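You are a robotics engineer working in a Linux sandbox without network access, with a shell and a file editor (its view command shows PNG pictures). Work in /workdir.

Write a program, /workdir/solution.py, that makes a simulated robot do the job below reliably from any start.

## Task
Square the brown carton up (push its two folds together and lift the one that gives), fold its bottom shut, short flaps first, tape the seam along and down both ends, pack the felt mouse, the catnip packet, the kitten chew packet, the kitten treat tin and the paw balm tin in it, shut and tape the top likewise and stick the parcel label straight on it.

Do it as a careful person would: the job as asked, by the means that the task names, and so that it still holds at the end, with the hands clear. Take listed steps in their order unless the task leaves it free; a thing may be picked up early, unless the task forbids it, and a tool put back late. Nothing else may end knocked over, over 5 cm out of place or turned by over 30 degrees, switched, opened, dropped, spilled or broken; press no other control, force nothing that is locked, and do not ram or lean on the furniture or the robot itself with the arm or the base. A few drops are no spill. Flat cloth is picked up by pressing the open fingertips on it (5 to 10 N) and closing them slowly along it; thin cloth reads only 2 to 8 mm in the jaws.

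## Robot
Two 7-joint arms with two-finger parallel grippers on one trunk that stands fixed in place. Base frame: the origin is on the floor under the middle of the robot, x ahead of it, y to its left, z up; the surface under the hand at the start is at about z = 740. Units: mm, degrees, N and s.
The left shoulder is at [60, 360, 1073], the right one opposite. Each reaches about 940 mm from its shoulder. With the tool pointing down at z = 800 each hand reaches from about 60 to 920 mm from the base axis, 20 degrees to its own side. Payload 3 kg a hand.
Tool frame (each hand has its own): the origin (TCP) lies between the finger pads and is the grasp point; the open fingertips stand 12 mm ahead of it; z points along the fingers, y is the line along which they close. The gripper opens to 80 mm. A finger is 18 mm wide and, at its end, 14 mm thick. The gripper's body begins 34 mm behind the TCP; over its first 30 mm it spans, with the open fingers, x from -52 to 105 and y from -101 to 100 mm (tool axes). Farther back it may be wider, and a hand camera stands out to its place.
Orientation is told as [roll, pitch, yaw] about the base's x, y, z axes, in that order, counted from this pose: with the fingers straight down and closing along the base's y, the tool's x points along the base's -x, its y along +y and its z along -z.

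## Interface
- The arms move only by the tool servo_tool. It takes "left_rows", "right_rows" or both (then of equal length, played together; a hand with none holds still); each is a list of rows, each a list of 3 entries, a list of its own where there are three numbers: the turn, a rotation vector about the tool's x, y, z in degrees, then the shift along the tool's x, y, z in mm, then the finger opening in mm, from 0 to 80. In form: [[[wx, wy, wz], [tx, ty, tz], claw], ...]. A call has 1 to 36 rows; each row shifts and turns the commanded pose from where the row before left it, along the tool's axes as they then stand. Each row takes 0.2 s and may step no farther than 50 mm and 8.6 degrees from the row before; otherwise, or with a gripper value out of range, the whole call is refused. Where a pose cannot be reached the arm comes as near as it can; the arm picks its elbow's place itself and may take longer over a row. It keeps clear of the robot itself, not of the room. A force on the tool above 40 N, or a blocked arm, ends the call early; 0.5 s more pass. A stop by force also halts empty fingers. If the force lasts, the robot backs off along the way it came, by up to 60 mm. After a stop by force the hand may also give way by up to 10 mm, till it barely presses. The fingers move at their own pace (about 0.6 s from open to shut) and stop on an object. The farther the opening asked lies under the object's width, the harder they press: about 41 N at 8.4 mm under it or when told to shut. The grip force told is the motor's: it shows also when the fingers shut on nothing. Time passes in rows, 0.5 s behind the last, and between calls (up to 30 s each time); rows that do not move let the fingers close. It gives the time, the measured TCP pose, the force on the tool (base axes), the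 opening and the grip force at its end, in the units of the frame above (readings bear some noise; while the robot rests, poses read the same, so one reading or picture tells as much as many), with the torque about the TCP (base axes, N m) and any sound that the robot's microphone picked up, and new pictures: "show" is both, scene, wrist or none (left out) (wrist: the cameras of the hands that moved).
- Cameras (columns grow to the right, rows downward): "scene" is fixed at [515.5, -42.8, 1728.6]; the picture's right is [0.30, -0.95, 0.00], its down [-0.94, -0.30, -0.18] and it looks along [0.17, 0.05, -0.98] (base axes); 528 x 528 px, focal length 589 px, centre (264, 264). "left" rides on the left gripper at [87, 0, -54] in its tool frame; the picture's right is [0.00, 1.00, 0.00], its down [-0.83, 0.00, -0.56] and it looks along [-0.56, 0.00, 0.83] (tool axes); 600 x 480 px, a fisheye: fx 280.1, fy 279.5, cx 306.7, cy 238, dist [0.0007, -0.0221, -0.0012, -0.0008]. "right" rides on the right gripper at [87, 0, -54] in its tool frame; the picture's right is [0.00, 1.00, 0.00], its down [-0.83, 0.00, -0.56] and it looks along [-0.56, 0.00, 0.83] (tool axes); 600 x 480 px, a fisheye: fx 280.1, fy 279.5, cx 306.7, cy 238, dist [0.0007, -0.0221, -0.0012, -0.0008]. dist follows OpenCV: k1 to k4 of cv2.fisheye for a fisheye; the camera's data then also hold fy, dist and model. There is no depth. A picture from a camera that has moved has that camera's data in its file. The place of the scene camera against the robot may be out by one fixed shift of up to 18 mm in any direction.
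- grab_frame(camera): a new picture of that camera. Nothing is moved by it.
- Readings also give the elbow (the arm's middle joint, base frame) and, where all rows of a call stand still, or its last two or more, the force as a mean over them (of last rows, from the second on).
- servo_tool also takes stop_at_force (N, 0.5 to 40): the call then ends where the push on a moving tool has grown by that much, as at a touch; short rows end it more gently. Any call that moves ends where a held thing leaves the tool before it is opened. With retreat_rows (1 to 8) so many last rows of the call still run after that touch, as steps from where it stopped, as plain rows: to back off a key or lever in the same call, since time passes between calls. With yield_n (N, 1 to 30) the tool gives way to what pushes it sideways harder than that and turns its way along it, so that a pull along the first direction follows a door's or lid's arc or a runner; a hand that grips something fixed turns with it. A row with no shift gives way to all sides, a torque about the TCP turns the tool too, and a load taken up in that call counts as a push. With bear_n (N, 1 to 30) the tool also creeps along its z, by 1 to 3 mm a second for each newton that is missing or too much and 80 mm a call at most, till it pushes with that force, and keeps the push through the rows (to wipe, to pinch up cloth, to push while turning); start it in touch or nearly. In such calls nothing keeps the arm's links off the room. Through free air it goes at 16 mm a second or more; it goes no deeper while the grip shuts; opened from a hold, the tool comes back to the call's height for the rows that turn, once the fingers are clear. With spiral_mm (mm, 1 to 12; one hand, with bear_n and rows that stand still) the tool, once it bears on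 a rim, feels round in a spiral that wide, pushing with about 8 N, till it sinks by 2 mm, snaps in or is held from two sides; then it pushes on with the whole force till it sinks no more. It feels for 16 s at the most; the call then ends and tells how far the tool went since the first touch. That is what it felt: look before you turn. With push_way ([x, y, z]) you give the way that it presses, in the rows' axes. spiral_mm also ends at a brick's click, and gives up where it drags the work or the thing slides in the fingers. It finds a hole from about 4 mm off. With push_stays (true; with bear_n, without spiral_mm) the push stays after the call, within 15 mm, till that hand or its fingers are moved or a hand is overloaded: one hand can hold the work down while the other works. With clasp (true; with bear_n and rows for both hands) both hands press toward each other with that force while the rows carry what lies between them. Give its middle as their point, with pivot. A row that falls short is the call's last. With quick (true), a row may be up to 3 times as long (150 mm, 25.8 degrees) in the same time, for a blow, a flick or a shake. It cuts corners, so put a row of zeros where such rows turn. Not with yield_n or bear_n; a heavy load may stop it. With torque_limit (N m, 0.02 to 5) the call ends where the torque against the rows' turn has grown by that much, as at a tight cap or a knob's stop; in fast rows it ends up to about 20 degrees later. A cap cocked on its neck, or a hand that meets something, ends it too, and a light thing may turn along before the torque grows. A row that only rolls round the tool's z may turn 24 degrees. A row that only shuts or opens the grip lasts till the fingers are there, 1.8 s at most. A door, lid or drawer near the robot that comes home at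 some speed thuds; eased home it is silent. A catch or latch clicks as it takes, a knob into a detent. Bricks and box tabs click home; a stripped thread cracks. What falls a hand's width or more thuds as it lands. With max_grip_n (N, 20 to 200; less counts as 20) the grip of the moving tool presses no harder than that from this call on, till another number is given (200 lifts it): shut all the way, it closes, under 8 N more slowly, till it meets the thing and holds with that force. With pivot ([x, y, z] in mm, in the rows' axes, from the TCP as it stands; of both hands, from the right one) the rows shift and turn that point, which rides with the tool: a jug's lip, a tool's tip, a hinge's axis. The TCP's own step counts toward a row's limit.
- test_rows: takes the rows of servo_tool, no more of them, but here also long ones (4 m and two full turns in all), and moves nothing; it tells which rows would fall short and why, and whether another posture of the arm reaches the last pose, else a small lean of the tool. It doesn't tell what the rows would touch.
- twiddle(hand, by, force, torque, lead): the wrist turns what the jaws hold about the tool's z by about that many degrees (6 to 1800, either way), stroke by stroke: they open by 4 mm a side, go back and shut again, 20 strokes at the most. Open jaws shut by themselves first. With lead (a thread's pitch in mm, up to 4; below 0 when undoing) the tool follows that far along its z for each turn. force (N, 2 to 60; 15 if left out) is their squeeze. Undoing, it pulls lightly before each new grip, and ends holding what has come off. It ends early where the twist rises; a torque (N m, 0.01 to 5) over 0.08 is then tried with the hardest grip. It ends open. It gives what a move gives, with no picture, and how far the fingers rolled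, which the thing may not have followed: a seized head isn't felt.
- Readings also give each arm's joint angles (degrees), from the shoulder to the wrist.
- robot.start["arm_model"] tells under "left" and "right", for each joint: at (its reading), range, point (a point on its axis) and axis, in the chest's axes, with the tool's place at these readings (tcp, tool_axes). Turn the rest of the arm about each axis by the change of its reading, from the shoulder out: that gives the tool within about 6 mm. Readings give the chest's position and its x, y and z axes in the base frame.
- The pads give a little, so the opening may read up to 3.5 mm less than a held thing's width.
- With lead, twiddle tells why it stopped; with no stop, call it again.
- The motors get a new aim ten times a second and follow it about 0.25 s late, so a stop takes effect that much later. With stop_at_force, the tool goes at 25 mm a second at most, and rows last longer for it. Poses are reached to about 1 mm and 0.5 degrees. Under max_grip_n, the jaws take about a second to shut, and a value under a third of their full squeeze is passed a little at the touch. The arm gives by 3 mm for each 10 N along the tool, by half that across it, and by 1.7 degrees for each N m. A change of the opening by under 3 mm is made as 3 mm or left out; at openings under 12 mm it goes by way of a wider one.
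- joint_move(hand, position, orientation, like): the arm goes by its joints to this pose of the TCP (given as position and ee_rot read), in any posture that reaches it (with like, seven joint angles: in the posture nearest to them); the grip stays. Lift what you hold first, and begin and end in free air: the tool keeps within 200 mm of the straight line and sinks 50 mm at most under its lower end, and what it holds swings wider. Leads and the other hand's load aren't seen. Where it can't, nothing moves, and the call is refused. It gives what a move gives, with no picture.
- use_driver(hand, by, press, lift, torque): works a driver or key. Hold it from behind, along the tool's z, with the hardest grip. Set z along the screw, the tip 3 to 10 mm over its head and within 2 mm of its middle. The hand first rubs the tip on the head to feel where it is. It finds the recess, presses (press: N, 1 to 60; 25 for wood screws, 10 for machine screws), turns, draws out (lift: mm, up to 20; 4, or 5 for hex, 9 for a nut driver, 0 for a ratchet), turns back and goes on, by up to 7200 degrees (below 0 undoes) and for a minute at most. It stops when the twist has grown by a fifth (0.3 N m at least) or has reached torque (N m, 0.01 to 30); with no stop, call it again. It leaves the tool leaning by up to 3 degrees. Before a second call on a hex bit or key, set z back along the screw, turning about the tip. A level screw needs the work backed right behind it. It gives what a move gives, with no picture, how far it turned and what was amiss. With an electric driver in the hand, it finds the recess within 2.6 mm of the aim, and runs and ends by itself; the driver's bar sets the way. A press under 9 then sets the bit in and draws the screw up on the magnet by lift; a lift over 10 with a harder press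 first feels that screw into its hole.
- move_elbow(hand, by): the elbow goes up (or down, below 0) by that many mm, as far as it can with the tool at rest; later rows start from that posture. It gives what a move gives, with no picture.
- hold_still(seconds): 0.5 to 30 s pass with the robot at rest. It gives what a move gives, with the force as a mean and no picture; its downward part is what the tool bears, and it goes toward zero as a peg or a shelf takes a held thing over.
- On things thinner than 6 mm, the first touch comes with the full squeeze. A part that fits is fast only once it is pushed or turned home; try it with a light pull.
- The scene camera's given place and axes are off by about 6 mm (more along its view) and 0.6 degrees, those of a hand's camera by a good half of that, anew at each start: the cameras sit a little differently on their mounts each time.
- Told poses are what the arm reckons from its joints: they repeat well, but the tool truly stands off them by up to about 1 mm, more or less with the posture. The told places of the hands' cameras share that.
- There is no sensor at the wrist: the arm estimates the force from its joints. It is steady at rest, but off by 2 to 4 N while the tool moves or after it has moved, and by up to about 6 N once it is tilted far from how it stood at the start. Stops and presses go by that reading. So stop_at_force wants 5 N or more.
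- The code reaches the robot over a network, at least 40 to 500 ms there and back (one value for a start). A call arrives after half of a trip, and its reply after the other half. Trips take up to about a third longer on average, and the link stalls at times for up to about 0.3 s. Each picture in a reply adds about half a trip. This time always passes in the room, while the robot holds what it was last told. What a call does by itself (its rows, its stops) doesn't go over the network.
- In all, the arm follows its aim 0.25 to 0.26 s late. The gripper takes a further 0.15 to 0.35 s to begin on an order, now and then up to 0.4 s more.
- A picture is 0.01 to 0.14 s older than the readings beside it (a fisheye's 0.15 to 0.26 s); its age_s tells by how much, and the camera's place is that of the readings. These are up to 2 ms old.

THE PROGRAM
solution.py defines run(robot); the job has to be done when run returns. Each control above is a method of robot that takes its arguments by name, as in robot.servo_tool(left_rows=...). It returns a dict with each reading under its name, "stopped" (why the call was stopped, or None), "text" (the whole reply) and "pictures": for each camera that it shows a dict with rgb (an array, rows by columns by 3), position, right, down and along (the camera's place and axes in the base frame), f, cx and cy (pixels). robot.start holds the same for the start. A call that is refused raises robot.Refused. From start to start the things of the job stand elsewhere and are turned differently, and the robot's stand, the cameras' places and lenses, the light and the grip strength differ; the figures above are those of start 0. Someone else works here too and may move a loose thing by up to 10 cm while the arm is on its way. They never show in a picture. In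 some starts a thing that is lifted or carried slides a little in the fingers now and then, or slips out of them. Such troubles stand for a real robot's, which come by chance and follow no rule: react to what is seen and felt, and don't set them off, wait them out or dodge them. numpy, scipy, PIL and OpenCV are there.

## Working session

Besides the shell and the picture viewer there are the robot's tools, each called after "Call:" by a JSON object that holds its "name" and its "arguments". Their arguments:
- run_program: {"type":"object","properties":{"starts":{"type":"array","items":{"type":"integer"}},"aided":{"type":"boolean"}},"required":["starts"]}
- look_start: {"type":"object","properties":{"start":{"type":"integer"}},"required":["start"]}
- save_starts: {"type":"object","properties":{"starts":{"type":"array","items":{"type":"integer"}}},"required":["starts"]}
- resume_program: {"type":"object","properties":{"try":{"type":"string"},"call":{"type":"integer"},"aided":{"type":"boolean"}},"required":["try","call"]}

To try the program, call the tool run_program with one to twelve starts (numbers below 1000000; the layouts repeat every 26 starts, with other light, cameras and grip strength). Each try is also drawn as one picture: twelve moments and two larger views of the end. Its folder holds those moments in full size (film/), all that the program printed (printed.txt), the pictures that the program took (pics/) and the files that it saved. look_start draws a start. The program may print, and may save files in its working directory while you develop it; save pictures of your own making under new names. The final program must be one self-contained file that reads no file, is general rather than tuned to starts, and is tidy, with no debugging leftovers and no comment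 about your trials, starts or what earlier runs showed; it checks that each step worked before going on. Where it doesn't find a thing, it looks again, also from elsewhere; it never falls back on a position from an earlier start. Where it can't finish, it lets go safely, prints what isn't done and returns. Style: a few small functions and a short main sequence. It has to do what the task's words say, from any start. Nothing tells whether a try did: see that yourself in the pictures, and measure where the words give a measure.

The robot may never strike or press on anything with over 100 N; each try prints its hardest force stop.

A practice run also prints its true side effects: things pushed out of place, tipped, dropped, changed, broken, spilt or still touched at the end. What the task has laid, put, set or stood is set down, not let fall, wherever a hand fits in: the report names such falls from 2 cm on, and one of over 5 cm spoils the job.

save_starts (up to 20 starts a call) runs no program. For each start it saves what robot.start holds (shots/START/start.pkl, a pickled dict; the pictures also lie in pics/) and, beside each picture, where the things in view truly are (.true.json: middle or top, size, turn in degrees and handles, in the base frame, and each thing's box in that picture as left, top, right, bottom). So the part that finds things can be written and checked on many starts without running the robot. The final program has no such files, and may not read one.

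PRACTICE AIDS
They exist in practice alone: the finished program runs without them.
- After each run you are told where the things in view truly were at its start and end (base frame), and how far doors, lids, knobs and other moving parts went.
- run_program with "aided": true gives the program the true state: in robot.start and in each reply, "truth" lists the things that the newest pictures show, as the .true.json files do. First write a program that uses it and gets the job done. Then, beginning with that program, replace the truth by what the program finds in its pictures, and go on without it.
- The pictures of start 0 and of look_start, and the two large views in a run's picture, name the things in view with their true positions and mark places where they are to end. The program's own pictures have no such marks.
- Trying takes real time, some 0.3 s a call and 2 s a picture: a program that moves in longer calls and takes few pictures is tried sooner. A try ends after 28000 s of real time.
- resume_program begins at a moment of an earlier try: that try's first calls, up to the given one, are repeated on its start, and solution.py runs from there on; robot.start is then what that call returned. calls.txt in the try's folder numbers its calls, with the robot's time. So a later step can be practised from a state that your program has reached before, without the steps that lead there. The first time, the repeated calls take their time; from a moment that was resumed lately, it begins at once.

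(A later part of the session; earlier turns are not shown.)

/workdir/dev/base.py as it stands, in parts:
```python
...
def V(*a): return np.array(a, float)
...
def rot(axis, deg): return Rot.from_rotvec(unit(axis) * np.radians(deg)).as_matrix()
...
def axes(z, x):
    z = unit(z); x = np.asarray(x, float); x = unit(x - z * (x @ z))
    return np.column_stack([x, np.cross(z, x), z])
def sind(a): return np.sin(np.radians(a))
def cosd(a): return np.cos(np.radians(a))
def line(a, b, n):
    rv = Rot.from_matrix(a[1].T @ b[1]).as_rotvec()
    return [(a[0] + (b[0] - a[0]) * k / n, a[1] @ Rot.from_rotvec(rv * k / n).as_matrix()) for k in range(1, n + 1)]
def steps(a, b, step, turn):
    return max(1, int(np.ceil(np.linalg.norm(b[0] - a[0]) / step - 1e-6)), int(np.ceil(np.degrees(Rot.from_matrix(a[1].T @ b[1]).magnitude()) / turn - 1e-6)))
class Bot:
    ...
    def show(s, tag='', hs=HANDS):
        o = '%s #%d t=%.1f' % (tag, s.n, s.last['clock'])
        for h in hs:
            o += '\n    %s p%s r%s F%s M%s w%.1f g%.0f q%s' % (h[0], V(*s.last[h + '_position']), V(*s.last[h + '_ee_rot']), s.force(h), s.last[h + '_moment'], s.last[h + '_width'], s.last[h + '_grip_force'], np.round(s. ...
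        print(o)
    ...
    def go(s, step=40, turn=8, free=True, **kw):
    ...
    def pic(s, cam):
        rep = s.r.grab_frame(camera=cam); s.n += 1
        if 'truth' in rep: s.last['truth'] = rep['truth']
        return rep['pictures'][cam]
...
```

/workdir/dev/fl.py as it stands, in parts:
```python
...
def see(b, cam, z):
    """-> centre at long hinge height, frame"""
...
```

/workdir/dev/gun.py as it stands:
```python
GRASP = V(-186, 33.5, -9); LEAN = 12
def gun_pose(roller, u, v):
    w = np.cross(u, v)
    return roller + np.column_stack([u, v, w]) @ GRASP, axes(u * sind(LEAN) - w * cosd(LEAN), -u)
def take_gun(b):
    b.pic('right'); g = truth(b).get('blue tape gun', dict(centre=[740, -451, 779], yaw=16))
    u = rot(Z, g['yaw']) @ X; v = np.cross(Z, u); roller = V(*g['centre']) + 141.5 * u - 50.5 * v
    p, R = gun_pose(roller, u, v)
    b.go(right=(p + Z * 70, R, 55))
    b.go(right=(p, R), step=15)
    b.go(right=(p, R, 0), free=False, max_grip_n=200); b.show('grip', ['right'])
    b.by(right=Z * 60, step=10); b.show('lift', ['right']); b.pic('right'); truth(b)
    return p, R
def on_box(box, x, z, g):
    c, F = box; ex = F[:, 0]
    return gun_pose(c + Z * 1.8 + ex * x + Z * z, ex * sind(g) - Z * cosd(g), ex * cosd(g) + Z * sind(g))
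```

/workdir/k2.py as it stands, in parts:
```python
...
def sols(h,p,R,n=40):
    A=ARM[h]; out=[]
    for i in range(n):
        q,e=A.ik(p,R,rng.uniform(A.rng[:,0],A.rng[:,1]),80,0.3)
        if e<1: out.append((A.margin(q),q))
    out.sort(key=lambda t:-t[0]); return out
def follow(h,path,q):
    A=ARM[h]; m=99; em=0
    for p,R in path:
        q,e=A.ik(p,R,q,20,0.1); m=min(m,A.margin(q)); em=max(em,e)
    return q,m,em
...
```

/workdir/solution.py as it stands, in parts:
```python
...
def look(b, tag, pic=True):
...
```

```bash
cd /workdir && cat k4.py && cat k2.py && tail -5 runs/029_start104/calls.txt && ls runs/029_start104/pics | tail -5 && tail -20 runs/036_start104/printed.txt | cut -c1-220 && cat m.py
```

```text
from k2 import *
def gp(roller,u,v,pre,flip):
    w=np.cross(u,v); return roller-190*u+33.5*v, axes(-w*cosd(pre)+u*sind(pre),u*flip)
def ob(c,yaw,x,z,g,pre,flip):
    ex=rot(Z,yaw)@X; return gp(c+ex*x+Z*z, ex*sind(g)-Z*cosd(g), ex*cosd(g)+Z*sind(g),pre,flip)
for pre,flip in ((22,1),):
  for c,yaw in ((V(585,-35,918),0),(V(620,0,918),0),(V(620,0,838),0),(V(620,-20,918),-15)):
    print('pre',pre,c,yaw)
    for k in ((125,-50,-5),(-110,10,55),(-125,-50,58),(-135,-50,30)):
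        S=sols('right',*ob(c,yaw,*k,pre,flip),24); seen=[]
        for m,q in S:
            if all(np.abs(q-s).max()>25 for s in seen) and abs(q[0])<100 and len(seen)<3: seen.append(q); print('   ',k,round(m),q.round(),ARM['right'].fk(q)[2][3].round())
from kin import *
exec(open('dev/base.py').read())
rng=np.random.default_rng(0)
def sols(h,p,R,n=40):
    A=ARM[h]; out=[]
    for i in range(n):
        q,e=A.ik(p,R,rng.uniform(A.rng[:,0],A.rng[:,1]),80,0.3)
        if e<1: out.append((A.margin(q),q))
    out.sort(key=lambda t:-t[0]); return out
def follow(h,path,q):
    A=ARM[h]; m=99; em=0
    for p,R in path:
        q,e=A.ik(p,R,q,20,0.1); m=min(m,A.margin(q)); em=max(em,e)
    return q,m,em
if __name__=='__main__':
    print(ARM['left'].rng.T)
    for h in HANDS:
      for cam in (Y,-Y):
        a=(V(550,-115,915),axes(X,cam))
        S=sols(h,*a)
        for m,q in S[:2]:
            print(h,cam,round(m),q.round(),ARM[h].fk(q)[2][3].round())
            for yaw in (90,-90):
                mid=(V(700,-100,1050),rot(Y,90)@a[1]); end=(V(650,-100+87*np.sign(yaw),985),rot(Z,yaw)@mid[1])
                q2,m2,e2=follow(h,line(a,mid,12)+line(mid,end,12),q); print('    ',yaw,q2.round(),round(m2),round(e2,1))
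154 303.9 s servo_tool
155 304.3 s grab_frame
156 307.9 s servo_tool
157 308.3 s grab_frame
158 309.0 s grab_frame
198_left.png
201_left.json
201_left.png
202_scene.json
202_scene.png
   #5 NOTE heard: rip
-110,-15,55 #5 roller[-113.7   -1.5  -14.3] F[-4.2  1.2 -1.5] M[-0.55, 0.78, -0.04] w23.9 L[-6.9 -0.5 23.1]
-110,-30,55 #6 roller[-113.4   -1.2  -29.3] F[-2.2  1.5 -1.9] M[-0.38, 0.69, 0.08] w23.9 L[-7.  -0.2 23.2]
-110,-50,55 #7 roller[-113.3   -1.3  -48.3] F[-0.9  2.6 -2.3] M[-0.24, 0.4, 0.06] w23.9 L[-6.8 -0.3 23. ]
-110,-30,55 #8 roller[-113.6   -1.6  -29.4] F[-1.8  0.1 -3. ] M[-0.29, 0.49, -0.03] w23.9 L[-6.8  0.1 22.9]
-110,-15,55 #9 roller[-113.2   -1.1  -13.9] F[-0.6  1.6 -3. ] M[-0.35, 0.49, 0.15] w23.9 L[-6.7 -0.1 22.9]
-150,-15,55 #10 roller[-153.1   -1.   -13.5] F[ 1.6  1.4 -1.6] M[-0.37, 0.25, 0.16] w23.9 L[-6.4 -0.1 23.3]
   #11 NOTE heard: snap
-170,110,20 #11 roller[-170.6   -0.8  112.6] F[-0.6  1.4 -2. ] M[-0.37, 0.05, -0.11] w22.9 L[-6.7  0.2 23.3]
#!/usr/bin/env python3
# m.py cols scale files...  (file may carry :x0,y0,x1,y1 crop) -> v/a.png
import sys,cv2,numpy as np,os
out='v/a.png'
a=sys.argv[1:]
if a[0].endswith('.png'): out=a.pop(0)
cols=int(a[0]); sc=float(a[1]); ims=[]
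for f in a[2:]:
    crop=None
    if ':' in f: f,c=f.split(':'); crop=list(map(int,c.split(',')))
    im=cv2.imread(f)
    if im is None: print('missing',f); continue
    if crop: im=im[crop[1]:crop[3],crop[0]:crop[2]]
    im=cv2.resize(im,None,fx=sc,fy=sc,interpolation=cv2.INTER_AREA if sc<1 else cv2.INTER_CUBIC)
    cv2.putText(im,os.path.basename(f)[:-4],(4,14),0,0.45,(0,0,0),3);cv2.putText(im,os.path.basename(f)[:-4],(4,14),0,0.45,(0,255,255),1)
    ims.append(im)
H=max(i.shape[0] for i in ims);W=max(i.shape[1] for i in ims)
ims=[cv2.copyMakeBorder(i,0,H-i.shape[0],0,W-i.shape[1],0) for i in ims]
while len(ims)%cols: ims.append(np.zeros_like(ims[0]))
cv2.imwrite(out,np.vstack([np.hstack(ims[i:i+cols]) for i in range(0,len(ims),cols)]))
```

```bash
cd /workdir && ls runs/024_start1/pics runs/025_start104/pics | head -60; ls runs/029_start104 runs/029_start104/film
```

```text
runs/024_start1/pics:
000_left.json
000_left.png
000_right.json
000_right.png
000_scene.json
000_scene.png
005_left.json
005_left.png
006_right.json
006_right.png
008_left.json
008_left.png
009_right.json
009_right.png
012_left.json
012_left.png
013_right.json
013_right.png
015_left.json
015_left.png
016_right.json
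016_right.png

runs/025_start104/pics:
096_right.json
096_right.png
099_right.json
099_right.png
105_right.json
105_right.png
110_scene.json
110_scene.png
111_left.json
111_left.png
120_scene.json
120_scene.png
121_left.json
121_left.png
126_scene.json
126_scene.png
127_left.json
127_left.png
129_scene.json
129_scene.png
130_left.json
130_left.png
132_scene.json
132_scene.png
133_left.json
133_left.png
runs/029_start104:
calls.txt
film
film.png
pics
printed.txt
solution.py

runs/029_start104/film:
00_219s.png
01_233s.png
02_247s.png
03_263s.png
04_278s.png
05_278s.png
06_283s.png
07_287s.png
08_290s.png
09_308s.png
10_309s.png
11_309s.png
```

```bash
cd /workdir && ./m.py 2 1.3 runs/025_start104/pics/096_right.png runs/025_start104/pics/099_right.png runs/029_start104/film/11_309s.png runs/029_start104/pics/202_scene.png; tail -12 runs/029_start104/printed.txt | cut -c1-250
```

```text
-121,-58,55 #1 roller[-119.4    0.1  -56.2] F[-2.3  0.1 -1.3] M[-0.54, 0.51, -0.05] w22.9 L[-5.   0.  25.7]
-123,-58,48 #2 roller[-120.7    1.   -55. ] F[-0.7  2.9 -2.9] M[-0.43, 0.21, -0.18] w22.9 L[-5.3  0.4 26.2]
-124,-58,42 #3 roller[-120.7    0.9  -55.6] F[-0.4  1.1 -2.4] M[-0.38, 0.24, -0.15] w22.9 L[-5.1  0.1 26.1] dG[ 0.5 -2.   2.5]
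-125,-58,36 #5 roller[-122.2    0.9  -55.4] F[ 1.2  1.  -1.1] M[-0.54, 0.24, 0.11] w22.9 L[-5.3  0.2 26.5]
-127,-58,30 #6 roller[-128.     1.1  -55. ] F[-7.   1.3  3.6] M[-0.61, 0.6, -0.14] w22.9 L[-4.  -0.5 25.2] dG[ 0.9 -2.6  2.8]
-130,-58,24 #8 roller[-132.     1.9  -53.3] F[-10.    2.5   8.2] M[-0.54, 0.55, -0.17] w23.2 L[-4.   0.2 25.6]
-135,-60,18 #9 roller[-137.     2.9  -53.1] F[-8.4  1.8 13.3] M[-0.42, 0.75, 0.1] w24.2 L[-2.3 -1.5 23.8] dG[ 0.8 -5.2  2.7]
-160,-60,18 #11 roller[-158.     1.4  -58. ] F[-0.7  2.8 -2.2] M[-0.35, 0.04, -0.04] w22.9 L[-4.7 -0.2 25.9] dG[ 1.1 -1.5  1.8]
   #13 NOTE heard: snap
-170,40,10 #13 roller[-168.1    0.2   41.8] F[ 0.1  1.3 -3.2] M[-0.31, 0.05, -0.11] w22.0 L[-5.1  0.  26.3]
```

View /workdir/v/a.png

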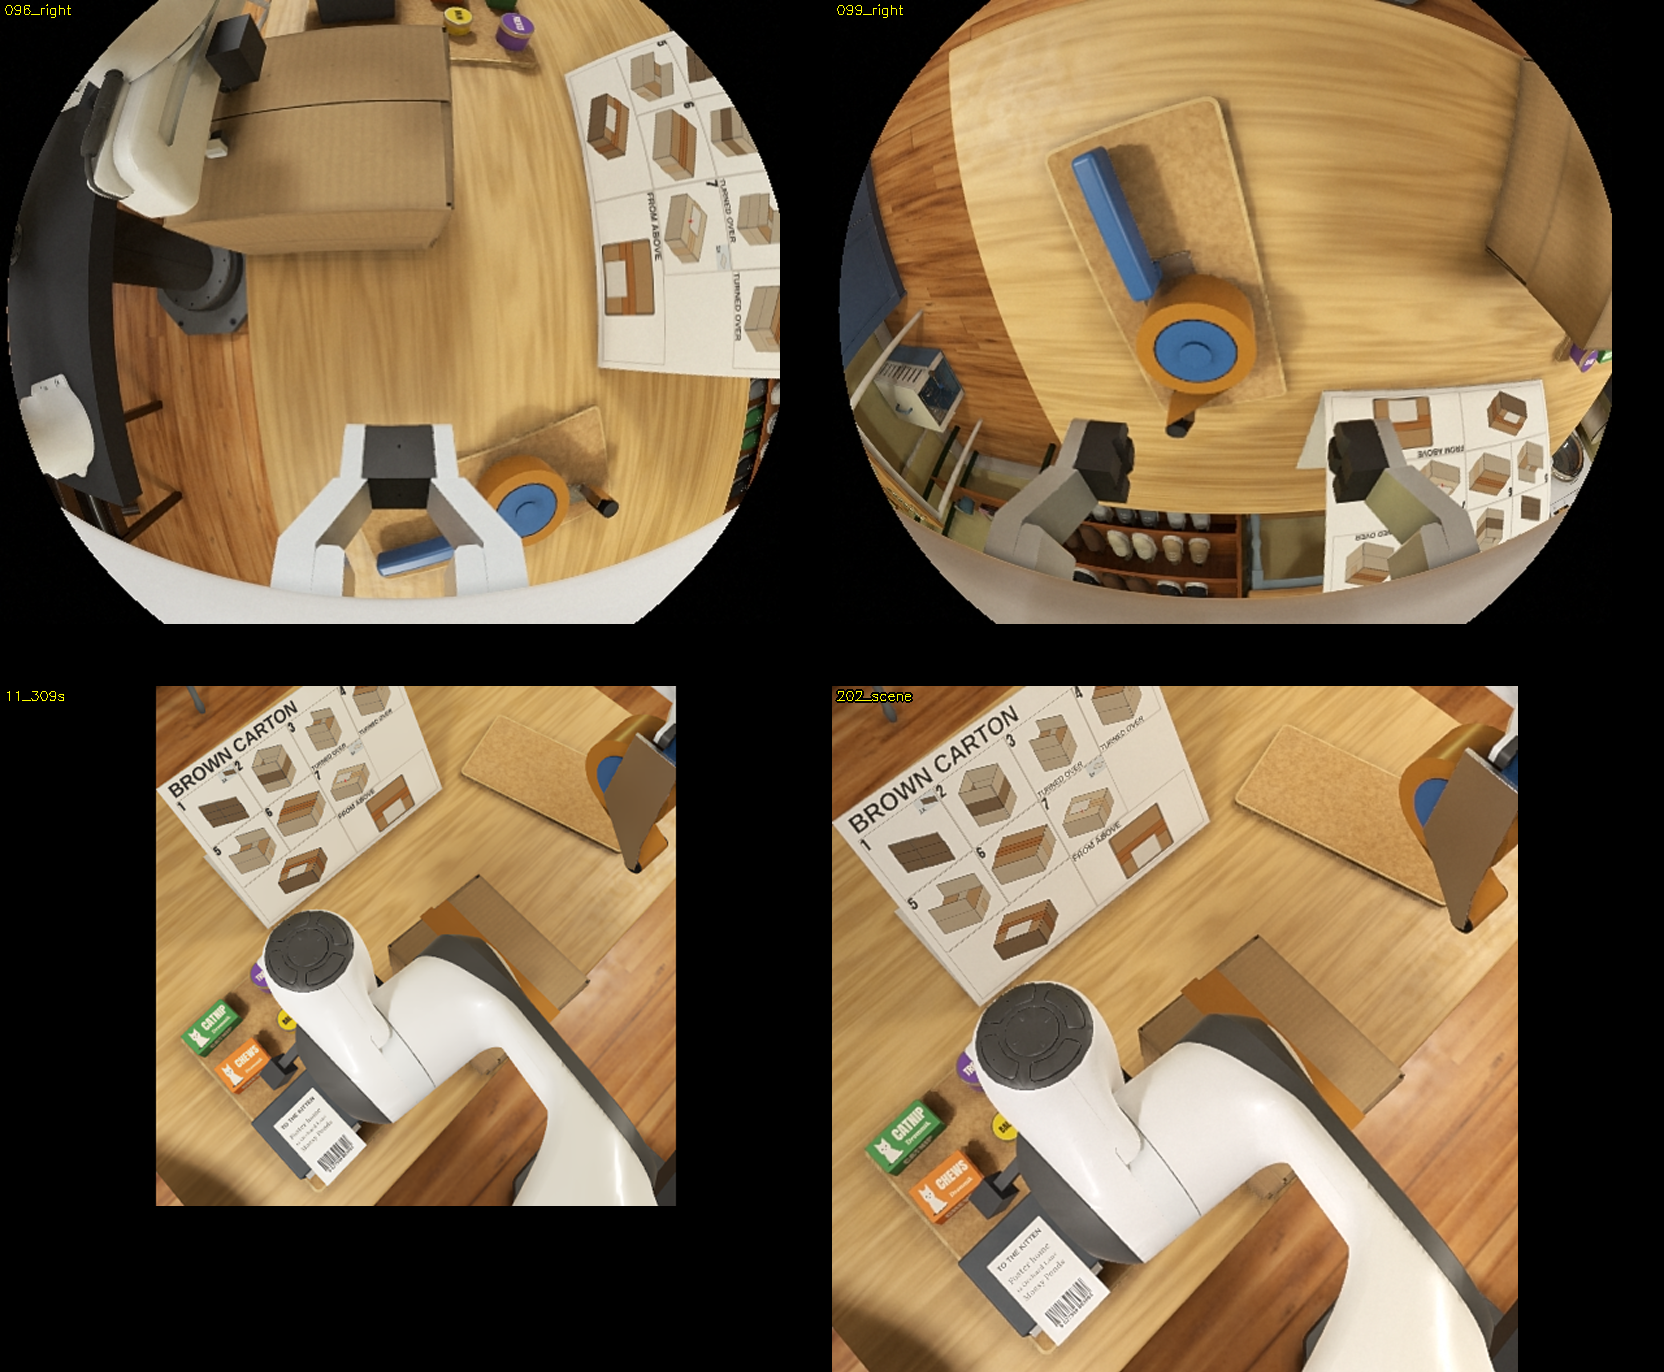

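```bash
cd /workdir
python3 - <<'E'
import re
s=open('dev/e1.py').read()
open('dev/look.py','w').write(s[:s.index('BOX = (')])
E
cat > dev/e1.py <<'E'
BOX = None
def run(robot):
    global BOX
    b = Bot(robot); b.claw = {'left': 50, 'right': 0}; b.show()
    c, F = see(b, 'scene', 916.5) or (V(573, -34.5, 916.5), rot(Z, -3))
    print(c)
    R = F @ axes(-Z * cosd(35) - Y * sind(35), Y); tip = c + F @ V(0, 90, -25) - R @ V(-9, 0, 12)
    b.go(left=(tip + Z * 60 + Y * 20, R, 80)); b.go(left=(tip + Y * 10, R), step=15); b.go(left=(tip, R), step=4)
    for off, g in ((65, -55), (0, -40), (-65, -25)):
        BOX = box = (c + F @ V(off, 0, 0), F @ rot(Z, -90))
        def to(x, z, g, step=4, say=True):
            b.go(right=on_box(box, x, z, g), step=step, turn=8, free=False)
            if say: look(b, '%d,%d,%d' % (x, z, g), False)
        if off == 65: b.go(right=on_box(box, 200, 40, g)); b.show()
        to(140, -40, g, 30)
        for x in (104, 99, 96, 93, 90, 87, 84):
            to(x, -40, g)
            if 'rip' in b.last['text']: break
        to(x, -25, g); to(x, -12, g)
        to(240, -12, g, 30)
    b.go(right=(c + V(0, -330, 60), axes(V(0, 1, -0.9), Z))) if 0 else None
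    b.pic('right'); b.pic('scene')
E
cat dev/base.py dev/sq.py dev/fl.py dev/gun.py dev/look.py dev/e1.py > solution.py
```

```text
(no output)
```

Call:
{"name": "resume_program", "arguments": {"try": "029_start104", "call": 158, "aided": true}}

```text
start 104: the program ran to its end; ended at 351 s after 22 calls; force stops 0; side effects: gift gun is still touched; picture: runs/037_start104/film.png
truly, at the start (base frame, mm): brown carton middle [666.0, -18.0, 742.0], turned -90.0 degrees; felt mouse middle [661.0, 173.0, 762.0], turned 0.0 degrees; brown carton inside top [627.0, -18.0, 828.0], turned -90.0 degrees; catnip packet middle [836.0, 313.0, 766.0], turned -88.0 degrees; kitten chew packet middle [752.0, 315.0, 767.0], turned -93.0 degrees; kitten treat tin middle [836.0, 193.0, 771.0], turned -90.0 degrees; paw balm tin middle [756.0, 215.0, 764.0], turned -90.0 degrees; parcel label middle [583.0, 297.0, 825.0], turned -90.0 degrees; label feeder middle [609.0, 297.0, 787.0], turned -90.0 degrees; goods board middle [700.0, 255.0, 745.0], turned -90.0 degrees; brown carton back bottom flap middle [576.0, -188.0, 752.0], turned to 0.0 degrees (shut 90.0, open 0.0); brown carton front bottom flap middle [577.0, -18.0, 742.0], turned to 0.0 degrees (shut 90.0, open 0.0); brown carton left bottom flap middle [581.0, 7.0, 749.0], turned to 0.0 degrees (shut 90.0, open 0.0); brown carton back wall middle [665.0, -188.0, 752.0], turned to 178.0 degrees (shut 90.0, open 0.0); brown carton left wall middle [666.0, 7.0, 749.0], turned to 2.0 degrees (shut 90.0, open 0.0); tea towel middle [450.0, 702.0, 882.0], its own corners [[283.0, 815.0, 880.0], [285.0, 811.0, 882.0], [292.0, 812.0, 883.0], [296.0, 812.0, 886.0]], 27% lying open
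truly, at the end (base frame, mm): brown carton middle [566.0, -121.0, 871.0], turned -3.0 degrees; felt mouse middle [661.0, 173.0, 762.0], turned 0.0 degrees; brown carton inside top [571.0, -34.0, 911.0], turned -3.0 degrees; catnip packet middle [836.0, 313.0, 766.0], turned -88.0 degrees; kitten chew packet middle [752.0, 315.0, 767.0], turned -93.0 degrees; kitten treat tin middle [836.0, 193.0, 771.0], turned -90.0 degrees; paw balm tin middle [756.0, 215.0, 764.0], turned -90.0 degrees; parcel label middle [583.0, 297.0, 825.0], turned -90.0 degrees; brown carton back wall middle [581.0, 52.0, 871.0], turned to 92.2 degrees (shut 90.0, open 0.0); brown carton back bottom flap middle [579.0, 9.0, 917.0], turned to 90.2 degrees (shut 90.0, open 0.0); blue tape gun middle [490.0, -376.0, 1013.0], turned 88.0 degrees; brown carton back top flap middle [581.0, 52.0, 783.0], turned to -0.0 degrees (shut 90.0, open 0.0); brown carton right bottom flap middle [642.0, -37.0, 913.0], turned to 89.9 degrees (shut 90.0, open 0.0); brown carton left bottom flap middle [505.0, -33.0, 913.0], turned to 89.9 degrees (shut 90.0, open 0.0); brown carton front bottom flap middle [568.0, -78.0, 917.0], turned to 90.2 degrees (shut 90.0, open 0.0); brown carton left wall middle [462.0, -29.0, 871.0], turned to 87.8 degrees (shut 90.0, open 0.0)
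truly, parts that move: brown carton back bottom flap turns from 90 (shut) to 0 (open) degrees: 0 at the start, 0 to 90.2 on the way, 90.2 at the end; brown carton front bottom flap turns from 90 (shut) to 0 (open) degrees: 0 at the start, 0 to 90.2 on the way, 90.2 at the end; brown carton left bottom flap turns from 90 (shut) to 0 (open) degrees: 0 at the start, 0 to 89.9 on the way, 89.9 at the end; brown carton back wall turns from 90 (shut) to 0 (open) degrees: 178 at the start, 92.2 to 178 on the way, 92.2 at the end; brown carton left wall turns from 90 (shut) to 0 (open) degrees: 2 at the start, 2 to 87.8 on the way, 87.8 at the end; brown carton right bottom flap turns from 90 (shut) to 0 (open) degrees: 89.9 at the start, 89.9 to 89.9 on the way, 89.9 at the end; brown carton right wall turns from 90 (shut) to 0 (open) degrees: 87.8 at the start, 87.8 to 87.8 on the way, 87.8 at the end; brown carton back top flap turns from 90 (shut) to 0 (open) degrees: -0 at the start, -0 to -0 on the way, -0 at the end
 #8 roller[163.1  -5.3  -1.1] F[-3.1  2.8 -3.9] M[-0.44, -0.02, -0.23] w22.0 L[-0.3 -0.7 -1.7]
104,-12,-55 #9 roller[136.3 -10.3  -3.8] F[-2.2  3.  -5.9] M[-0.46, -0.36, -0.15] w22.0 L[-1.2 -1.  -2.8]
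240,-12,-55 #10 roller[271.7  -2.1  -5. ] F[ 0.4  3.9 -3. ] M[-0.45, 0.11, -0.38] w22.0 L[-1.2 -2.   0.8]
140,-40,-40 #11 roller[177.5 -10.4 -32.4] F[-1.1  2.  -4. ] M[-0.33, -0.08, 0.0] w22.0 L[ 1.8 -1.2 -1.1]
   #12 NOTE right hand out of reach, approached as far as the arm can: row 1 (row 1: joint 5 at its end (1 is at the shoulder); short by 6.0 mm and 1.0 degrees)
104,-40,-40 #12 roller[177.5 -10.3 -32.4] F[-1.1  2.  -4. ] M[-0.33, -0.09, -0.01] w22.0 L[ 1.9 -1.2 -1.2]
   #13 NOTE right hand out of reach, approached as far as the arm can: row 2 (row 2: joint 5 at its end (1 is at the shoulder); short by 6.0 mm and 1.0 degrees)
104,-25,-40 #13 roller[175.4 -10.1 -31.9] F[-1.8  3.5 -4.3] M[-0.51, -0.14, -0.23] w22.0 L[ 0.9 -1.3 -1.9]
   #14 NOTE right hand out of reach, approached as far as the arm can: row 2 (row 2: joint 5 at its end (1 is at the shoulder); short by 5.0 mm and 1.0 degrees)
104,-12,-40 #14 roller[173.7 -11.6 -30.1] F[-1.5  2.4 -5.3] M[-0.38, -0.1, -0.15] w22.0 L[ 1.  -0.9 -1.3]
240,-12,-40 #15 roller[240.1   1.1 -12.1] F[-2.   3.6 -5.4] M[-0.45, -0.13, -0.26] w22.0 L[ 1.2  0.2 -1.4]
   #16 NOTE right hand out of reach, approached as far as the arm can: row 2 (row 2: joint 5 at its end (1 is at the shoulder); short by 24.0 mm and 2.0 degrees)
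140,-40,-25 #16 roller[222.1  54.1 -18. ] F[-2.4  1.6 -4.4] M[-0.27, -0.25, -0.08] w22.0 L[ 0.6 -0.7 -1. ]
   #17 NOTE right hand out of reach, approached as far as the arm can: row 5 (row 5: joint 5 at its end (1 is at the shoulder); short by 6.0 mm and 1.0 degrees)
104,-40,-25 #17 roller[213.9  46.1 -20.6] F[-2.6  2.2 -5.8] M[-0.36, -0.37, -0.15] w22.0 L[-1.1 -1.7 -1.9]
   #18 NOTE right hand out of reach, approached as far as the arm can: row 2 (row 2: joint 5 at its end (1 is at the shoulder); short by 5.0 mm and 0.0 degrees)
104,-25,-25 #18 roller[211.3  42.2 -20.5] F[-2.   1.7 -3.9] M[-0.26, -0.08, -0.02] w22.0 L[-1.6 -1.9 -2.1]
   #19 NOTE right hand out of reach, approached as far as the arm can: row 2 (row 2: joint 5 at its end (1 is at the shoulder); short by 5.0 mm and 0.0 degrees)
104,-12,-25 #19 roller[209.6  40.5 -21. ] F[-1.5  1.6 -4.5] M[-0.21, -0.09, -0.1] w22.0 L[-1.7 -1.8 -2. ]
240,-12,-25 #20 roller[238.6   0.8 -10.4] F[-1.1  2.5 -5. ] M[-0.2, -0.15, -0.05] w22.0 L[-1.1 -1.9 -0.7]
```

```bash
cd /workdir && cat kin.py && head -30 runs/037_start104/printed.txt | cut -c1-220
```

```text
import numpy as np, pickle
from scipy.spatial.transform import Rotation as Rot
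AM=pickle.load(open('/workdir/shots/0/start.pkl','rb'))['arm_model']
CH=np.array([0,0,1073.])
def skew(a): return np.array([[0,-a[2],a[1]],[a[2],0,-a[0]],[-a[1],a[0],0]])
class Arm:
    def __init__(s,h):
        m=AM[h]; s.at=np.array(m['at']); s.rng=np.array(m['range']); s.pt=np.array(m['point'])+CH; s.ax=np.array(m['axis']); s.ax/=np.linalg.norm(s.ax,axis=1)[:,None]
        s.tcp=np.array(m['tcp'])+CH; u,_,vt=np.linalg.svd(np.array(m['tool_axes']).T); s.R=u@vt; s.K=[skew(a) for a in s.ax]; s.K2=[k@k for k in s.K]
    def fk(s,q):
        R=np.eye(3);t=np.zeros(3);P=[];A=[]
        for i,d in enumerate(np.radians(q-s.at)):
            P.append(R@s.pt[i]+t);A.append(R@s.ax[i])
            E=np.eye(3)+np.sin(d)*s.K[i]+(1-np.cos(d))*s.K2[i]
            t=t+R@(s.pt[i]-E@s.pt[i]);R=R@E
        return R@s.tcp+t,R@s.R,np.array(P),np.array(A)
    def ik(s,p,R,q0,it=60,centre=0.0):
        q=np.array(q0,float); mid=s.rng.mean(1); half=(s.rng[:,1]-s.rng[:,0])/2
        for k in range(it):
            a,B,P,A=s.fk(q); e=np.r_[(p-a)/300,Rot.from_matrix(R@B.T).as_rotvec()]
            if np.linalg.norm(e)<2e-4 and (centre==0 or k>it-10): break
            J=np.vstack([np.cross(A,a-P).T/300,A.T]); Ji=J.T@np.linalg.inv(J@J.T+1e-4*np.eye(6))
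            dq=Ji@e
            if centre and k<it-10: dq+=(np.eye(7)-Ji@J)@(-centre*((q-mid)/half)**5)
            dq=np.degrees(dq); dq*=min(1,15/(np.abs(dq).max()+1e-9)); q=np.clip(q+dq,s.rng[:,0],s.rng[:,1])
        a,B,P,A=s.fk(q)
        return q,np.linalg.norm(p-a)+300*Rot.from_matrix(R@B.T).magnitude()
    def margin(s,q): return min((q-s.rng[:,0]).min(),(s.rng[:,1]-q).min())
ARM={h:Arm(h) for h in ('left','right')}
if __name__=='__main__':
    print(ARM['left'].fk(np.array([11.2, 46.9, 11.5, 100.0, -14.8, 34.7, -58.5]))[:2]); print(ARM['right'].fk(np.array([3.2, 38.7, 0.7, 112.5, -1.1, 28.5, -85.3]))[:2])
 #0 t=309.0
    l p[ 633.3  165.7 1007.8] r[  0.    0.2 -89.9] F[-0.1 -1.4 -0.5] M[0.2, 0.06, 0.16] w49.6 g0 q[ 65.  20. -50. 110.  18.  58. -83.]
    r p[ 547.5 -224.2 1243.4] r[ -0.1  77.9 -93.2] F[-0.7  1.5 -2.6] M[-0.33, -0.05, -0.1] w22.0 g21 q[-17. -12.   8. 125.  78.  91.  66.]
 TRUE BBF:90 BTF:-0 BW:92 C[566, -121, 871] y-3 t90 G[564, -235, 1198] y-107 t90 LBF:90 RBF:90 RW:88
    box [573.5 -34.5 871. ] -3.0 [87.8]
[573.5 -34.5 916.5]
 #5 t=320.5
    l p[578.4  70.1 896.3] r[  0.1 -34.7 -93.1] F[-0.4 -0.3 -1.1] M[0.0, -0.03, 0.08] w79.7 g0 q[  54.   24.  -32.  121.   69.   48. -120.]
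    r p[ 627.3 -408.3 1037. ] r[-81.7  34.1 101.7] F[ 0.4  2.2 -5.5] M[-0.33, -0.1, -0.08] w22.0 g21 q[-19.  -3.  11. 144. 159.  46.  69.]
   #6 NOTE right hand out of reach, approached as far as the arm can: row 2 (row 2: joint 5 at its end (1 is at the shoulder); short by 7.0 mm and 0.0 degrees)
140,-40,-55 #6 roller[172.8  -3.    4.4] F[-2.7  2.1 -4.8] M[-0.52, 0.01, -0.18] w22.0 L[-1.4 -0.2 -0.3]
   #7 NOTE right hand out of reach, approached as far as the arm can: row 4 (row 4: joint 5 at its end (1 is at the shoulder); short by 6.0 mm and 1.0 degrees)
104,-40,-55 #7 roller[166.3  -3.5  -0.3] F[-2.2  1.2 -5.4] M[-0.28, -0.26, -0.03] w22.0 L[-1.2 -2.1 -0.3]
   #8 NOTE right hand out of reach, approached as far as the arm can: row 2 (row 2: joint 5 at its end (1 is at the shoulder); short by 5.0 mm and 0.0 degrees)
104,-25,-55 #8 roller[163.1  -5.3  -1.1] F[-3.1  2.8 -3.9] M[-0.44, -0.02, -0.23] w22.0 L[-0.3 -0.7 -1.7]
104,-12,-55 #9 roller[136.3 -10.3  -3.8] F[-2.2  3.  -5.9] M[-0.46, -0.36, -0.15] w22.0 L[-1.2 -1.  -2.8]
240,-12,-55 #10 roller[271.7  -2.1  -5. ] F[ 0.4  3.9 -3. ] M[-0.45, 0.11, -0.38] w22.0 L[-1.2 -2.   0.8]
140,-40,-40 #11 roller[177.5 -10.4 -32.4] F[-1.1  2.  -4. ] M[-0.33, -0.08, 0.0] w22.0 L[ 1.8 -1.2 -1.1]
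   #12 NOTE right hand out of reach, approached as far as the arm can: row 1 (row 1: joint 5 at its end (1 is at the shoulder); short by 6.0 mm and 1.0 degrees)
104,-40,-40 #12 roller[177.5 -10.3 -32.4] F[-1.1  2.  -4. ] M[-0.33, -0.09, -0.01] w22.0 L[ 1.9 -1.2 -1.2]
   #13 NOTE right hand out of reach, approached as far as the arm can: row 2 (row 2: joint 5 at its end (1 is at the shoulder); short by 6.0 mm and 1.0 degrees)
104,-25,-40 #13 roller[175.4 -10.1 -31.9] F[-1.8  3.5 -4.3] M[-0.51, -0.14, -0.23] w22.0 L[ 0.9 -1.3 -1.9]
   #14 NOTE right hand out of reach, approached as far as the arm can: row 2 (row 2: joint 5 at its end (1 is at the shoulder); short by 5.0 mm and 1.0 degrees)
104,-12,-40 #14 roller[173.7 -11.6 -30.1] F[-1.5  2.4 -5.3] M[-0.38, -0.1, -0.15] w22.0 L[ 1.  -0.9 -1.3]
240,-12,-40 #15 roller[240.1   1.1 -12.1] F[-2.   3.6 -5.4] M[-0.45, -0.13, -0.26] w22.0 L[ 1.2  0.2 -1.4]
   #16 NOTE right hand out of reach, approached as far as the arm can: row 2 (row 2: joint 5 at its end (1 is at the shoulder); short by 24.0 mm and 2.0 degrees)
140,-40,-25 #16 roller[222.1  54.1 -18. ] F[-2.4  1.6 -4.4] M[-0.27, -0.25, -0.08] w22.0 L[ 0.6 -0.7 -1. ]
   #17 NOTE right hand out of reach, approached as far as the arm can: row 5 (row 5: joint 5 at its end (1 is at the shoulder); short by 6.0 mm and 1.0 degrees)
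104,-40,-25 #17 roller[213.9  46.1 -20.6] F[-2.6  2.2 -5.8] M[-0.36, -0.37, -0.15] w22.0 L[-1.1 -1.7 -1.9]
   #18 NOTE right hand out of reach, approached as far as the arm can: row 2 (row 2: joint 5 at its end (1 is at the shoulder); short by 5.0 mm and 0.0 degrees)
```

```bash
cd /workdir && cat > k5.py <<'E'
from k2 import *
import sys
exec(open('dev/gun.py').read())
def stroke(c,yaw,g0,g1):
    box=(c,rot(Z,yaw))
    K=[(140,-45,g0),(122,-45,g0),(122,0,g0),(112,12,-10),(90,12,0),(-80,12,10),(-112,12,40),(-122,0,g1),(-122,-50,g1),(-170,50,g1-20)]
    P=[on_box(box,*K[0])]
    for k in K[1:]:
        n=on_box(box,*k); P+=line(P[-1],n,steps(P[-1],n,40,12))
    return P
from multiprocessing import Pool
def job(a):
    x,y,yaw=a; o=''
    for z in (916.5,836.5):
        P=stroke(V(x,y,z),yaw,-50,55)
        S=sols('right',*P[0],10); best=(-99,)
        seen=[]
        for m,q in S:
            if any(np.abs(q-s).max()<25 for s in seen): continue
            seen.append(q)
            q2,m2,e=follow('right',P,q)
            sc=m2-e
            if sc>best[0]: best=(sc,q,q2)
        o+=' | %5.0f'%best[0]+(' %s %s'%(best[1].round().astype(int),best[2].round().astype(int)) if len(best)>1 else '')
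    return str(a)+o
if __name__=='__main__':
    J=[(x,y,yaw) for yaw in (-20,-35,-50,-65) for x,y in ((590,-30),(640,-30),(620,30),(620,-90))]
    with Pool(2) as p:
        for r in p.map(job,J): print(r)
E
time python3 k5.py
```

```text
(590, -30, -20) |   -59 [  1  67   7  49  83  71 116] [ 10 -31  44 148 150  33  10] |   -62 [  3  79   5  38  85  72 115] [  5 -22  49 152 161  42  -6]
(640, -30, -20) |   -99 |   -99
(620, 30, -20) |   -99 |   -99
(620, -90, -20) |   -99 |   -99
(590, -30, -35) |   -55 [ -9  48  15  82  93  57 100] [-28 -69  80 136 153  31  54] |   -99
(640, -30, -35) |   -70 [-152  -68  132   67  134   82  117] [-36 -65  81 132 154  35  50] |   -99
(620, 30, -35) |   -99 |   -99
(620, -90, -35) |   -99 |   -99
(590, -30, -50) |    -1 [-137  -48  127  107  137   80  103] [-42 -73  89 116 145  11  72] |   -64 [-141  -57  132  104  143   83   98] [-43 -85  93 118 156  14  73]
(640, -30, -50) |   -99 |   -71 [-146  -62  134   91  143   79  103] [-50 -84  93 113 159  17  69]
(620, 30, -50) |     1 [-136  -51  131   99  140   73  105] [-53 -71  95 101 140   5  76] |   -69 [-140  -59  135   96  146   75  100] [-53 -84  96 102 152   8  77]
(620, -90, -50) |   -13 [-145  -54  127   99  136   85  106] [-42 -73  85 125 150  20  65] |   -73 [-149  -62  131   96  141   86  102] [-43 -84  91 127 162  23  66]
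(590, -30, -65) |   -21 [-62  49  67 117 125  26  49] [-64 -59 110  91 127 -19  79] |   -99
(640, -30, -65) |   -99 |   -99
(620, 30, -65) |   -99 |   -99
(620, -90, -65) |    -0 [ -71   95   74  101 -116   -8 -112] [   1   10   53  118 -122   45  -87] |   -99
real	0m6.011s
user	0m10.368s
sys	0m0.164s
```

```bash
cd /workdir && for r in 027 028 029 030 034; do echo == $r; head -1 runs/${r}_start104/calls.txt; grep -v "^ TRUE" runs/${r}_start104/printed.txt | head -14 | cut -c1-170; done
```

```text
== 027
1 3.3 s servo_tool
beside #0 roller[138.7  -3.3 -48.5] F[-0.9  0.  -1.2] M[-0.45, -0.12, 0.09] w22.0 L[-8.1  0.8 29.8] dG[ 2.  -0.4  0.6]
140,-62,-28 #2 roller[140.2  -4.8 -62.9] F[ 0.4  2.2 -2.4] M[-0.47, -0.23, 0.12] w22.0 L[-8.   0.7 29.2]
126,-62,-28 #3 roller[125.9  -5.4 -62.7] F[ 1.6  1.  -2.6] M[-0.31, -0.07, 0.24] w22.0 L[-8.   0.8 29.3]
118,-62,-28 #4 roller[121.8  -4.8 -65.1] F[ 3.2  0.3 -3.1] M[-0.27, -0.67, 0.02] w22.3 L[-8.1  0.9 29.1]
118,-52,-28 #5 roller[121.7  -5.  -54.6] F[ 5.4  1.1 -1.8] M[-0.41, -0.61, 0.21] w22.3 L[-7.6  0.5 28.3]
110,-52,-28 #6 roller[114.2  -4.5 -54.3] F[ 3.7  1.7 -2.4] M[-0.29, -0.7, -0.11] w23.2 L[-8.1  1.3 29.5]
110,-42,-28 #7 roller[114.2  -4.4 -44.8] F[ 4.1  0.9 -3.9] M[-0.33, -0.67, -0.06] w23.2 L[-8.4  0.8 29.6] dG[1.5 3.9 0.1]
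100,-42,-28 #9 roller[105.   -4.5 -44.1] F[ 4.2  0.6 -2.4] M[-0.39, -0.75, -0.12] w24.5 L[-8.4  0.7 29.5]
100,-32,-28 #10 roller[104.5  -4.5 -34.5] F[ 4.8 -0.1 -1.9] M[-0.55, -0.79, 0.0] w24.5 L[-8.4  0.8 29.6] dG[-0.7  7.2  0.1]
90,-32,-28 #12 roller[ 95.1  -4.4 -34.8] F[ 6.7 -0.5 -1.9] M[-0.27, -0.74, 0.06] w25.7 L[-8.6  0.7 30.2]
90,-22,-28 #13 roller[ 95.1  -4.4 -24.4] F[ 5.8  1.2 -2.3] M[-0.41, -0.82, 0.15] w25.7 L[-8.7  0.7 29.8] dG[-0.3  9.  -0.5]
120,-18,-28 #15 roller[120.2  -4.3 -17.8] F[ 2.   0.  -2.8] M[-0.41, -0.19, 0.06] w22.6 L[-8.   0.5 29.5]
130,-5,-28 #16 roller[129.4  -4.9  -5.1] F[ 0.9  1.  -2.5] M[-0.43, -0.1, -0.01] w22.0 L[-7.9  0.7 29.6]
130,20,-28 #17 roller[129.8  -6.   20.6] F[ 0.1  0.9 -3. ] M[-0.28, -0.17, -0.15] w22.0 L[-7.9  0.5 29.4] dG[4.6 0.5 1.2]
== 028
1 3.3 s servo_tool
side #2 t=224.8
    l p[597.3  42.7 933.5] r[  0.  -25.1 -93. ] F[-9.6  1.2 26.4] M[0.06, 0.11, 0.1] w49.6 g0 q[  49.   22.  -24.  115.   48.   44. -100.]
24,12,-25 #3 roller[25.4 -1.2 10.9] F[ 3.9 -0.4  6.2] M[-0.1, 0.18, -0.04] w22.3 L[-10.1   1.3  26.7]
24,17,-25 #4 roller[24.5 -1.1 12.7] F[ 0.2  1.  -0.3] M[-0.57, -0.04, 0.05] w22.0 L[-9.8  1.4 26.7]
24,17,0 #5 roller[23.2 -0.4 13. ] F[ 1.4  0.5 -3.3] M[-0.23, 0.1, 0.24] w22.0 L[-9.   0.8 26. ] dG[ 0.3 -0.3  0.8]
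10,17,0 #7 roller[ 9.8 -1.2 12.3] F[ 0.9  1.7 -2.9] M[-0.32, 0.1, 0.12] w22.0 L[-9.6  1.1 27.1]
0,17,0 #8 roller[ 0.2 -1.5 12.3] F[ 0.2  0.6 -2.2] M[-0.33, 0.03, -0.04] w22.0 L[-9.2  0.8 26.2]
   #9 NOTE heard: rip
-5,12,0 #9 roller[-3.8 -1.2 12.5] F[ 3.2  0.7 10.1] M[-0.5, 0.21, 0.3] w22.0 L[-8.8  0.5 26.3]
-20,12,0 #10 roller[-18.9  -1.   12.4] F[ 1.4  0.5 10. ] M[-0.2, 0.12, -0.12] w22.0 L[-8.   0.3 25.6]
   #11 NOTE heard: rip
-25,10,0 #11 roller[-23.9  -0.6  12.3] F[ 1.4  0.9 13.4] M[-0.24, 0.11, 0.01] w22.0 L[-8.2  0.6 25.9]
   #12 NOTE heard: rip
-45,10,0 #12 roller[-43.6  -0.5  12.3] F[ 2.3  0.4 13.6] M[-0.36, 0.11, 0.04] w22.0 L[-8.2  0.3 25.9] dG[0.9 0.4 1.1]
== 029
1 3.3 s servo_tool
-121,-58,55 #1 roller[-119.4    0.1  -56.2] F[-2.3  0.1 -1.3] M[-0.54, 0.51, -0.05] w22.9 L[-5.   0.  25.7]
-123,-58,48 #2 roller[-120.7    1.   -55. ] F[-0.7  2.9 -2.9] M[-0.43, 0.21, -0.18] w22.9 L[-5.3  0.4 26.2]
-124,-58,42 #3 roller[-120.7    0.9  -55.6] F[-0.4  1.1 -2.4] M[-0.38, 0.24, -0.15] w22.9 L[-5.1  0.1 26.1] dG[ 0.5 -2.   2.5]
-125,-58,36 #5 roller[-122.2    0.9  -55.4] F[ 1.2  1.  -1.1] M[-0.54, 0.24, 0.11] w22.9 L[-5.3  0.2 26.5]
-127,-58,30 #6 roller[-128.     1.1  -55. ] F[-7.   1.3  3.6] M[-0.61, 0.6, -0.14] w22.9 L[-4.  -0.5 25.2] dG[ 0.9 -2.6  2.8]
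-130,-58,24 #8 roller[-132.     1.9  -53.3] F[-10.    2.5   8.2] M[-0.54, 0.55, -0.17] w23.2 L[-4.   0.2 25.6]
-135,-60,18 #9 roller[-137.     2.9  -53.1] F[-8.4  1.8 13.3] M[-0.42, 0.75, 0.1] w24.2 L[-2.3 -1.5 23.8] dG[ 0.8 -5.2  2.7]
-160,-60,18 #11 roller[-158.     1.4  -58. ] F[-0.7  2.8 -2.2] M[-0.35, 0.04, -0.04] w22.9 L[-4.7 -0.2 25.9] dG[ 1.1 -1.5  1.8]
   #13 NOTE heard: snap
-170,40,10 #13 roller[-168.1    0.2   41.8] F[ 0.1  1.3 -3.2] M[-0.31, 0.05, -0.11] w22.0 L[-5.1  0.  26.3]
== 030
1 3.3 s servo_tool
 #6 t=192.4
    l p[555.   -9.3 930.3] r[ -0.3  -0.6 -43.5] F[-8.2  3.  23. ] M[0.02, 0.35, 0.07] w50.5 g2 q[ 57.  23. -21. 112.  12.  47. -14.]
    box [615.5 -21.5 870.5] -11.0 [87.7]
   #8 NOTE right hand out of reach, approached as far as the arm can: row 6 (row 6: the arm is stretched; short by 15.0 mm and 2.0 degrees)
170,60,-30 #8 roller[168.3 -55.2  65.7] F[ 0.9  1.2 -2.7] M[-0.35, -0.02, 0.07] w22.0 L[-9.   2.4 22.2]
   #9 NOTE right hand out of reach, approached as far as the arm can: row 2 (row 2: joint 7 at its end (1 is at the shoulder); short by 9.0 mm and 1.0 degrees)
145,-60,-45 #9 roller[162.5 -48.2  45.6] F[ 0.  -0.4 -1.5] M[-0.44, -0.04, 0.0] w22.0 L[-9.1  2.6 22.8]
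   #10 NOTE right hand out of reach, approached as far as the arm can: row 9 (row 9: joint 7 at its end (1 is at the shoulder); short by 5.0 mm and 1.0 degrees)
134,-60,-45 #10 roller[152.3 -38.1  23. ] F[ 0.1  0.4 -1.4] M[-0.54, -0.17, -0.06] w22.0 L[-9.1  2.3 22.3]
   #11 NOTE right hand out of reach, approached as far as the arm can: row 17 (row 17: joint 7 at its end (1 is at the shoulder); short by 5.0 mm and 1.0 degrees)
116,-60,-45 #11 roller[130.4 -20.4 -20.4] F[ 0.1  1.2 -2.1] M[-0.44, -0.28, 0.02] w22.0 L[-8.9  1.9 22.5]
   #12 NOTE right hand out of reach, approached as far as the arm can: row 5 (row 5: joint 7 at its end (1 is at the shoulder); short by 5.0 mm and 1.0 degrees)
116,-45,-45 #12 roller[125.9 -16.8 -31.4] F[ 2.7  1.2 -2.6] M[-0.5, -0.56, 0.13] w22.0 L[-9.   2.3 22.5] dG[1.8 0.7 0. ]
 #13 t=206.2
== 034
1 3.3 s servo_tool
114,-50,-5 #5 roller[118.2  -0.4 -49. ] F[ 3.9  0.  -2.4] M[-0.4, -0.57, 0.02] w22.9 L[-7.5  2.1 19.5]
114,-35,-5 #6 roller[117.5  -0.1 -34.1] F[ 3.9  0.4 -3.2] M[-0.3, -0.59, 0.1] w22.9 L[-7.3  2.3 19. ]
114,-20,-5 #7 roller[117.1  -0.9 -18.9] F[ 1.5  0.9 -1.5] M[-0.46, -0.55, -0.3] w22.9 L[-7.4  2.  19.4]
150,150,0 #9 roller[149.6   1.3 151.5] F[-0.1  1.7 -2.2] M[-0.37, -0.06, 0.13] w22.0 L[-7.   1.9 18.8]
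   #10 NOTE right hand out of reach, approached as far as the arm can: row 8 (row 8: the arm would meet the other arm; short by 25.0 mm and 4.0 degrees)
0,16,60 #11 roller[ 0.6  2.3 15.9] F[-0.3  1.3 -2. ] M[-0.54, 0.23, 0.07] w22.0 L[-6.8  2.1 20.1]
-8,16,60 #12 roller[-7.4  1.7 16.2] F[ 1.   1.3 -4.7] M[-0.07, 0.34, 0.05] w22.0 L[-5.8  1.  18.9]
0,13,60 #14 roller[ 0.7  0.6 13.2] F[-0.4  1.3 -2.6] M[-0.34, 0.26, -0.03] w22.0 L[-5.6  1.6 19.1]
-8,13,60 #15 roller[-7.4  0.9 13.7] F[ 1.4  1.6 -2.9] M[-0.19, 0.21, 0.27] w22.0 L[-5.5  1.5 19.1]
0,12,60 #17 roller[ 0.7  0.4 13. ] F[ 0.4  1.1 -2. ] M[-0.41, 0.18, 0.06] w22.0 L[-5.6  1.3 19.1]
-8,12,60 #18 roller[-7.5  0.7 12.9] F[ 0.3  2.6 -0.8] M[-0.44, 0.35, -0.03] w22.0 L[-5.5  0.9 18.9]
0,11,60 #20 roller[ 1.4  0.8 13. ] F[-0.7  0.6  0.3] M[-0.41, -0.03, -0.01] w22.0 L[-5.2  1.2 19. ]
-8,11,60 #21 roller[-6.3  1.2 12.5] F[1.  1.3 2.2] M[-0.43, -0.27, 0.11] w22.0 L[-4.8  1.2 18.6]
   #22 NOTE heard: rip
```

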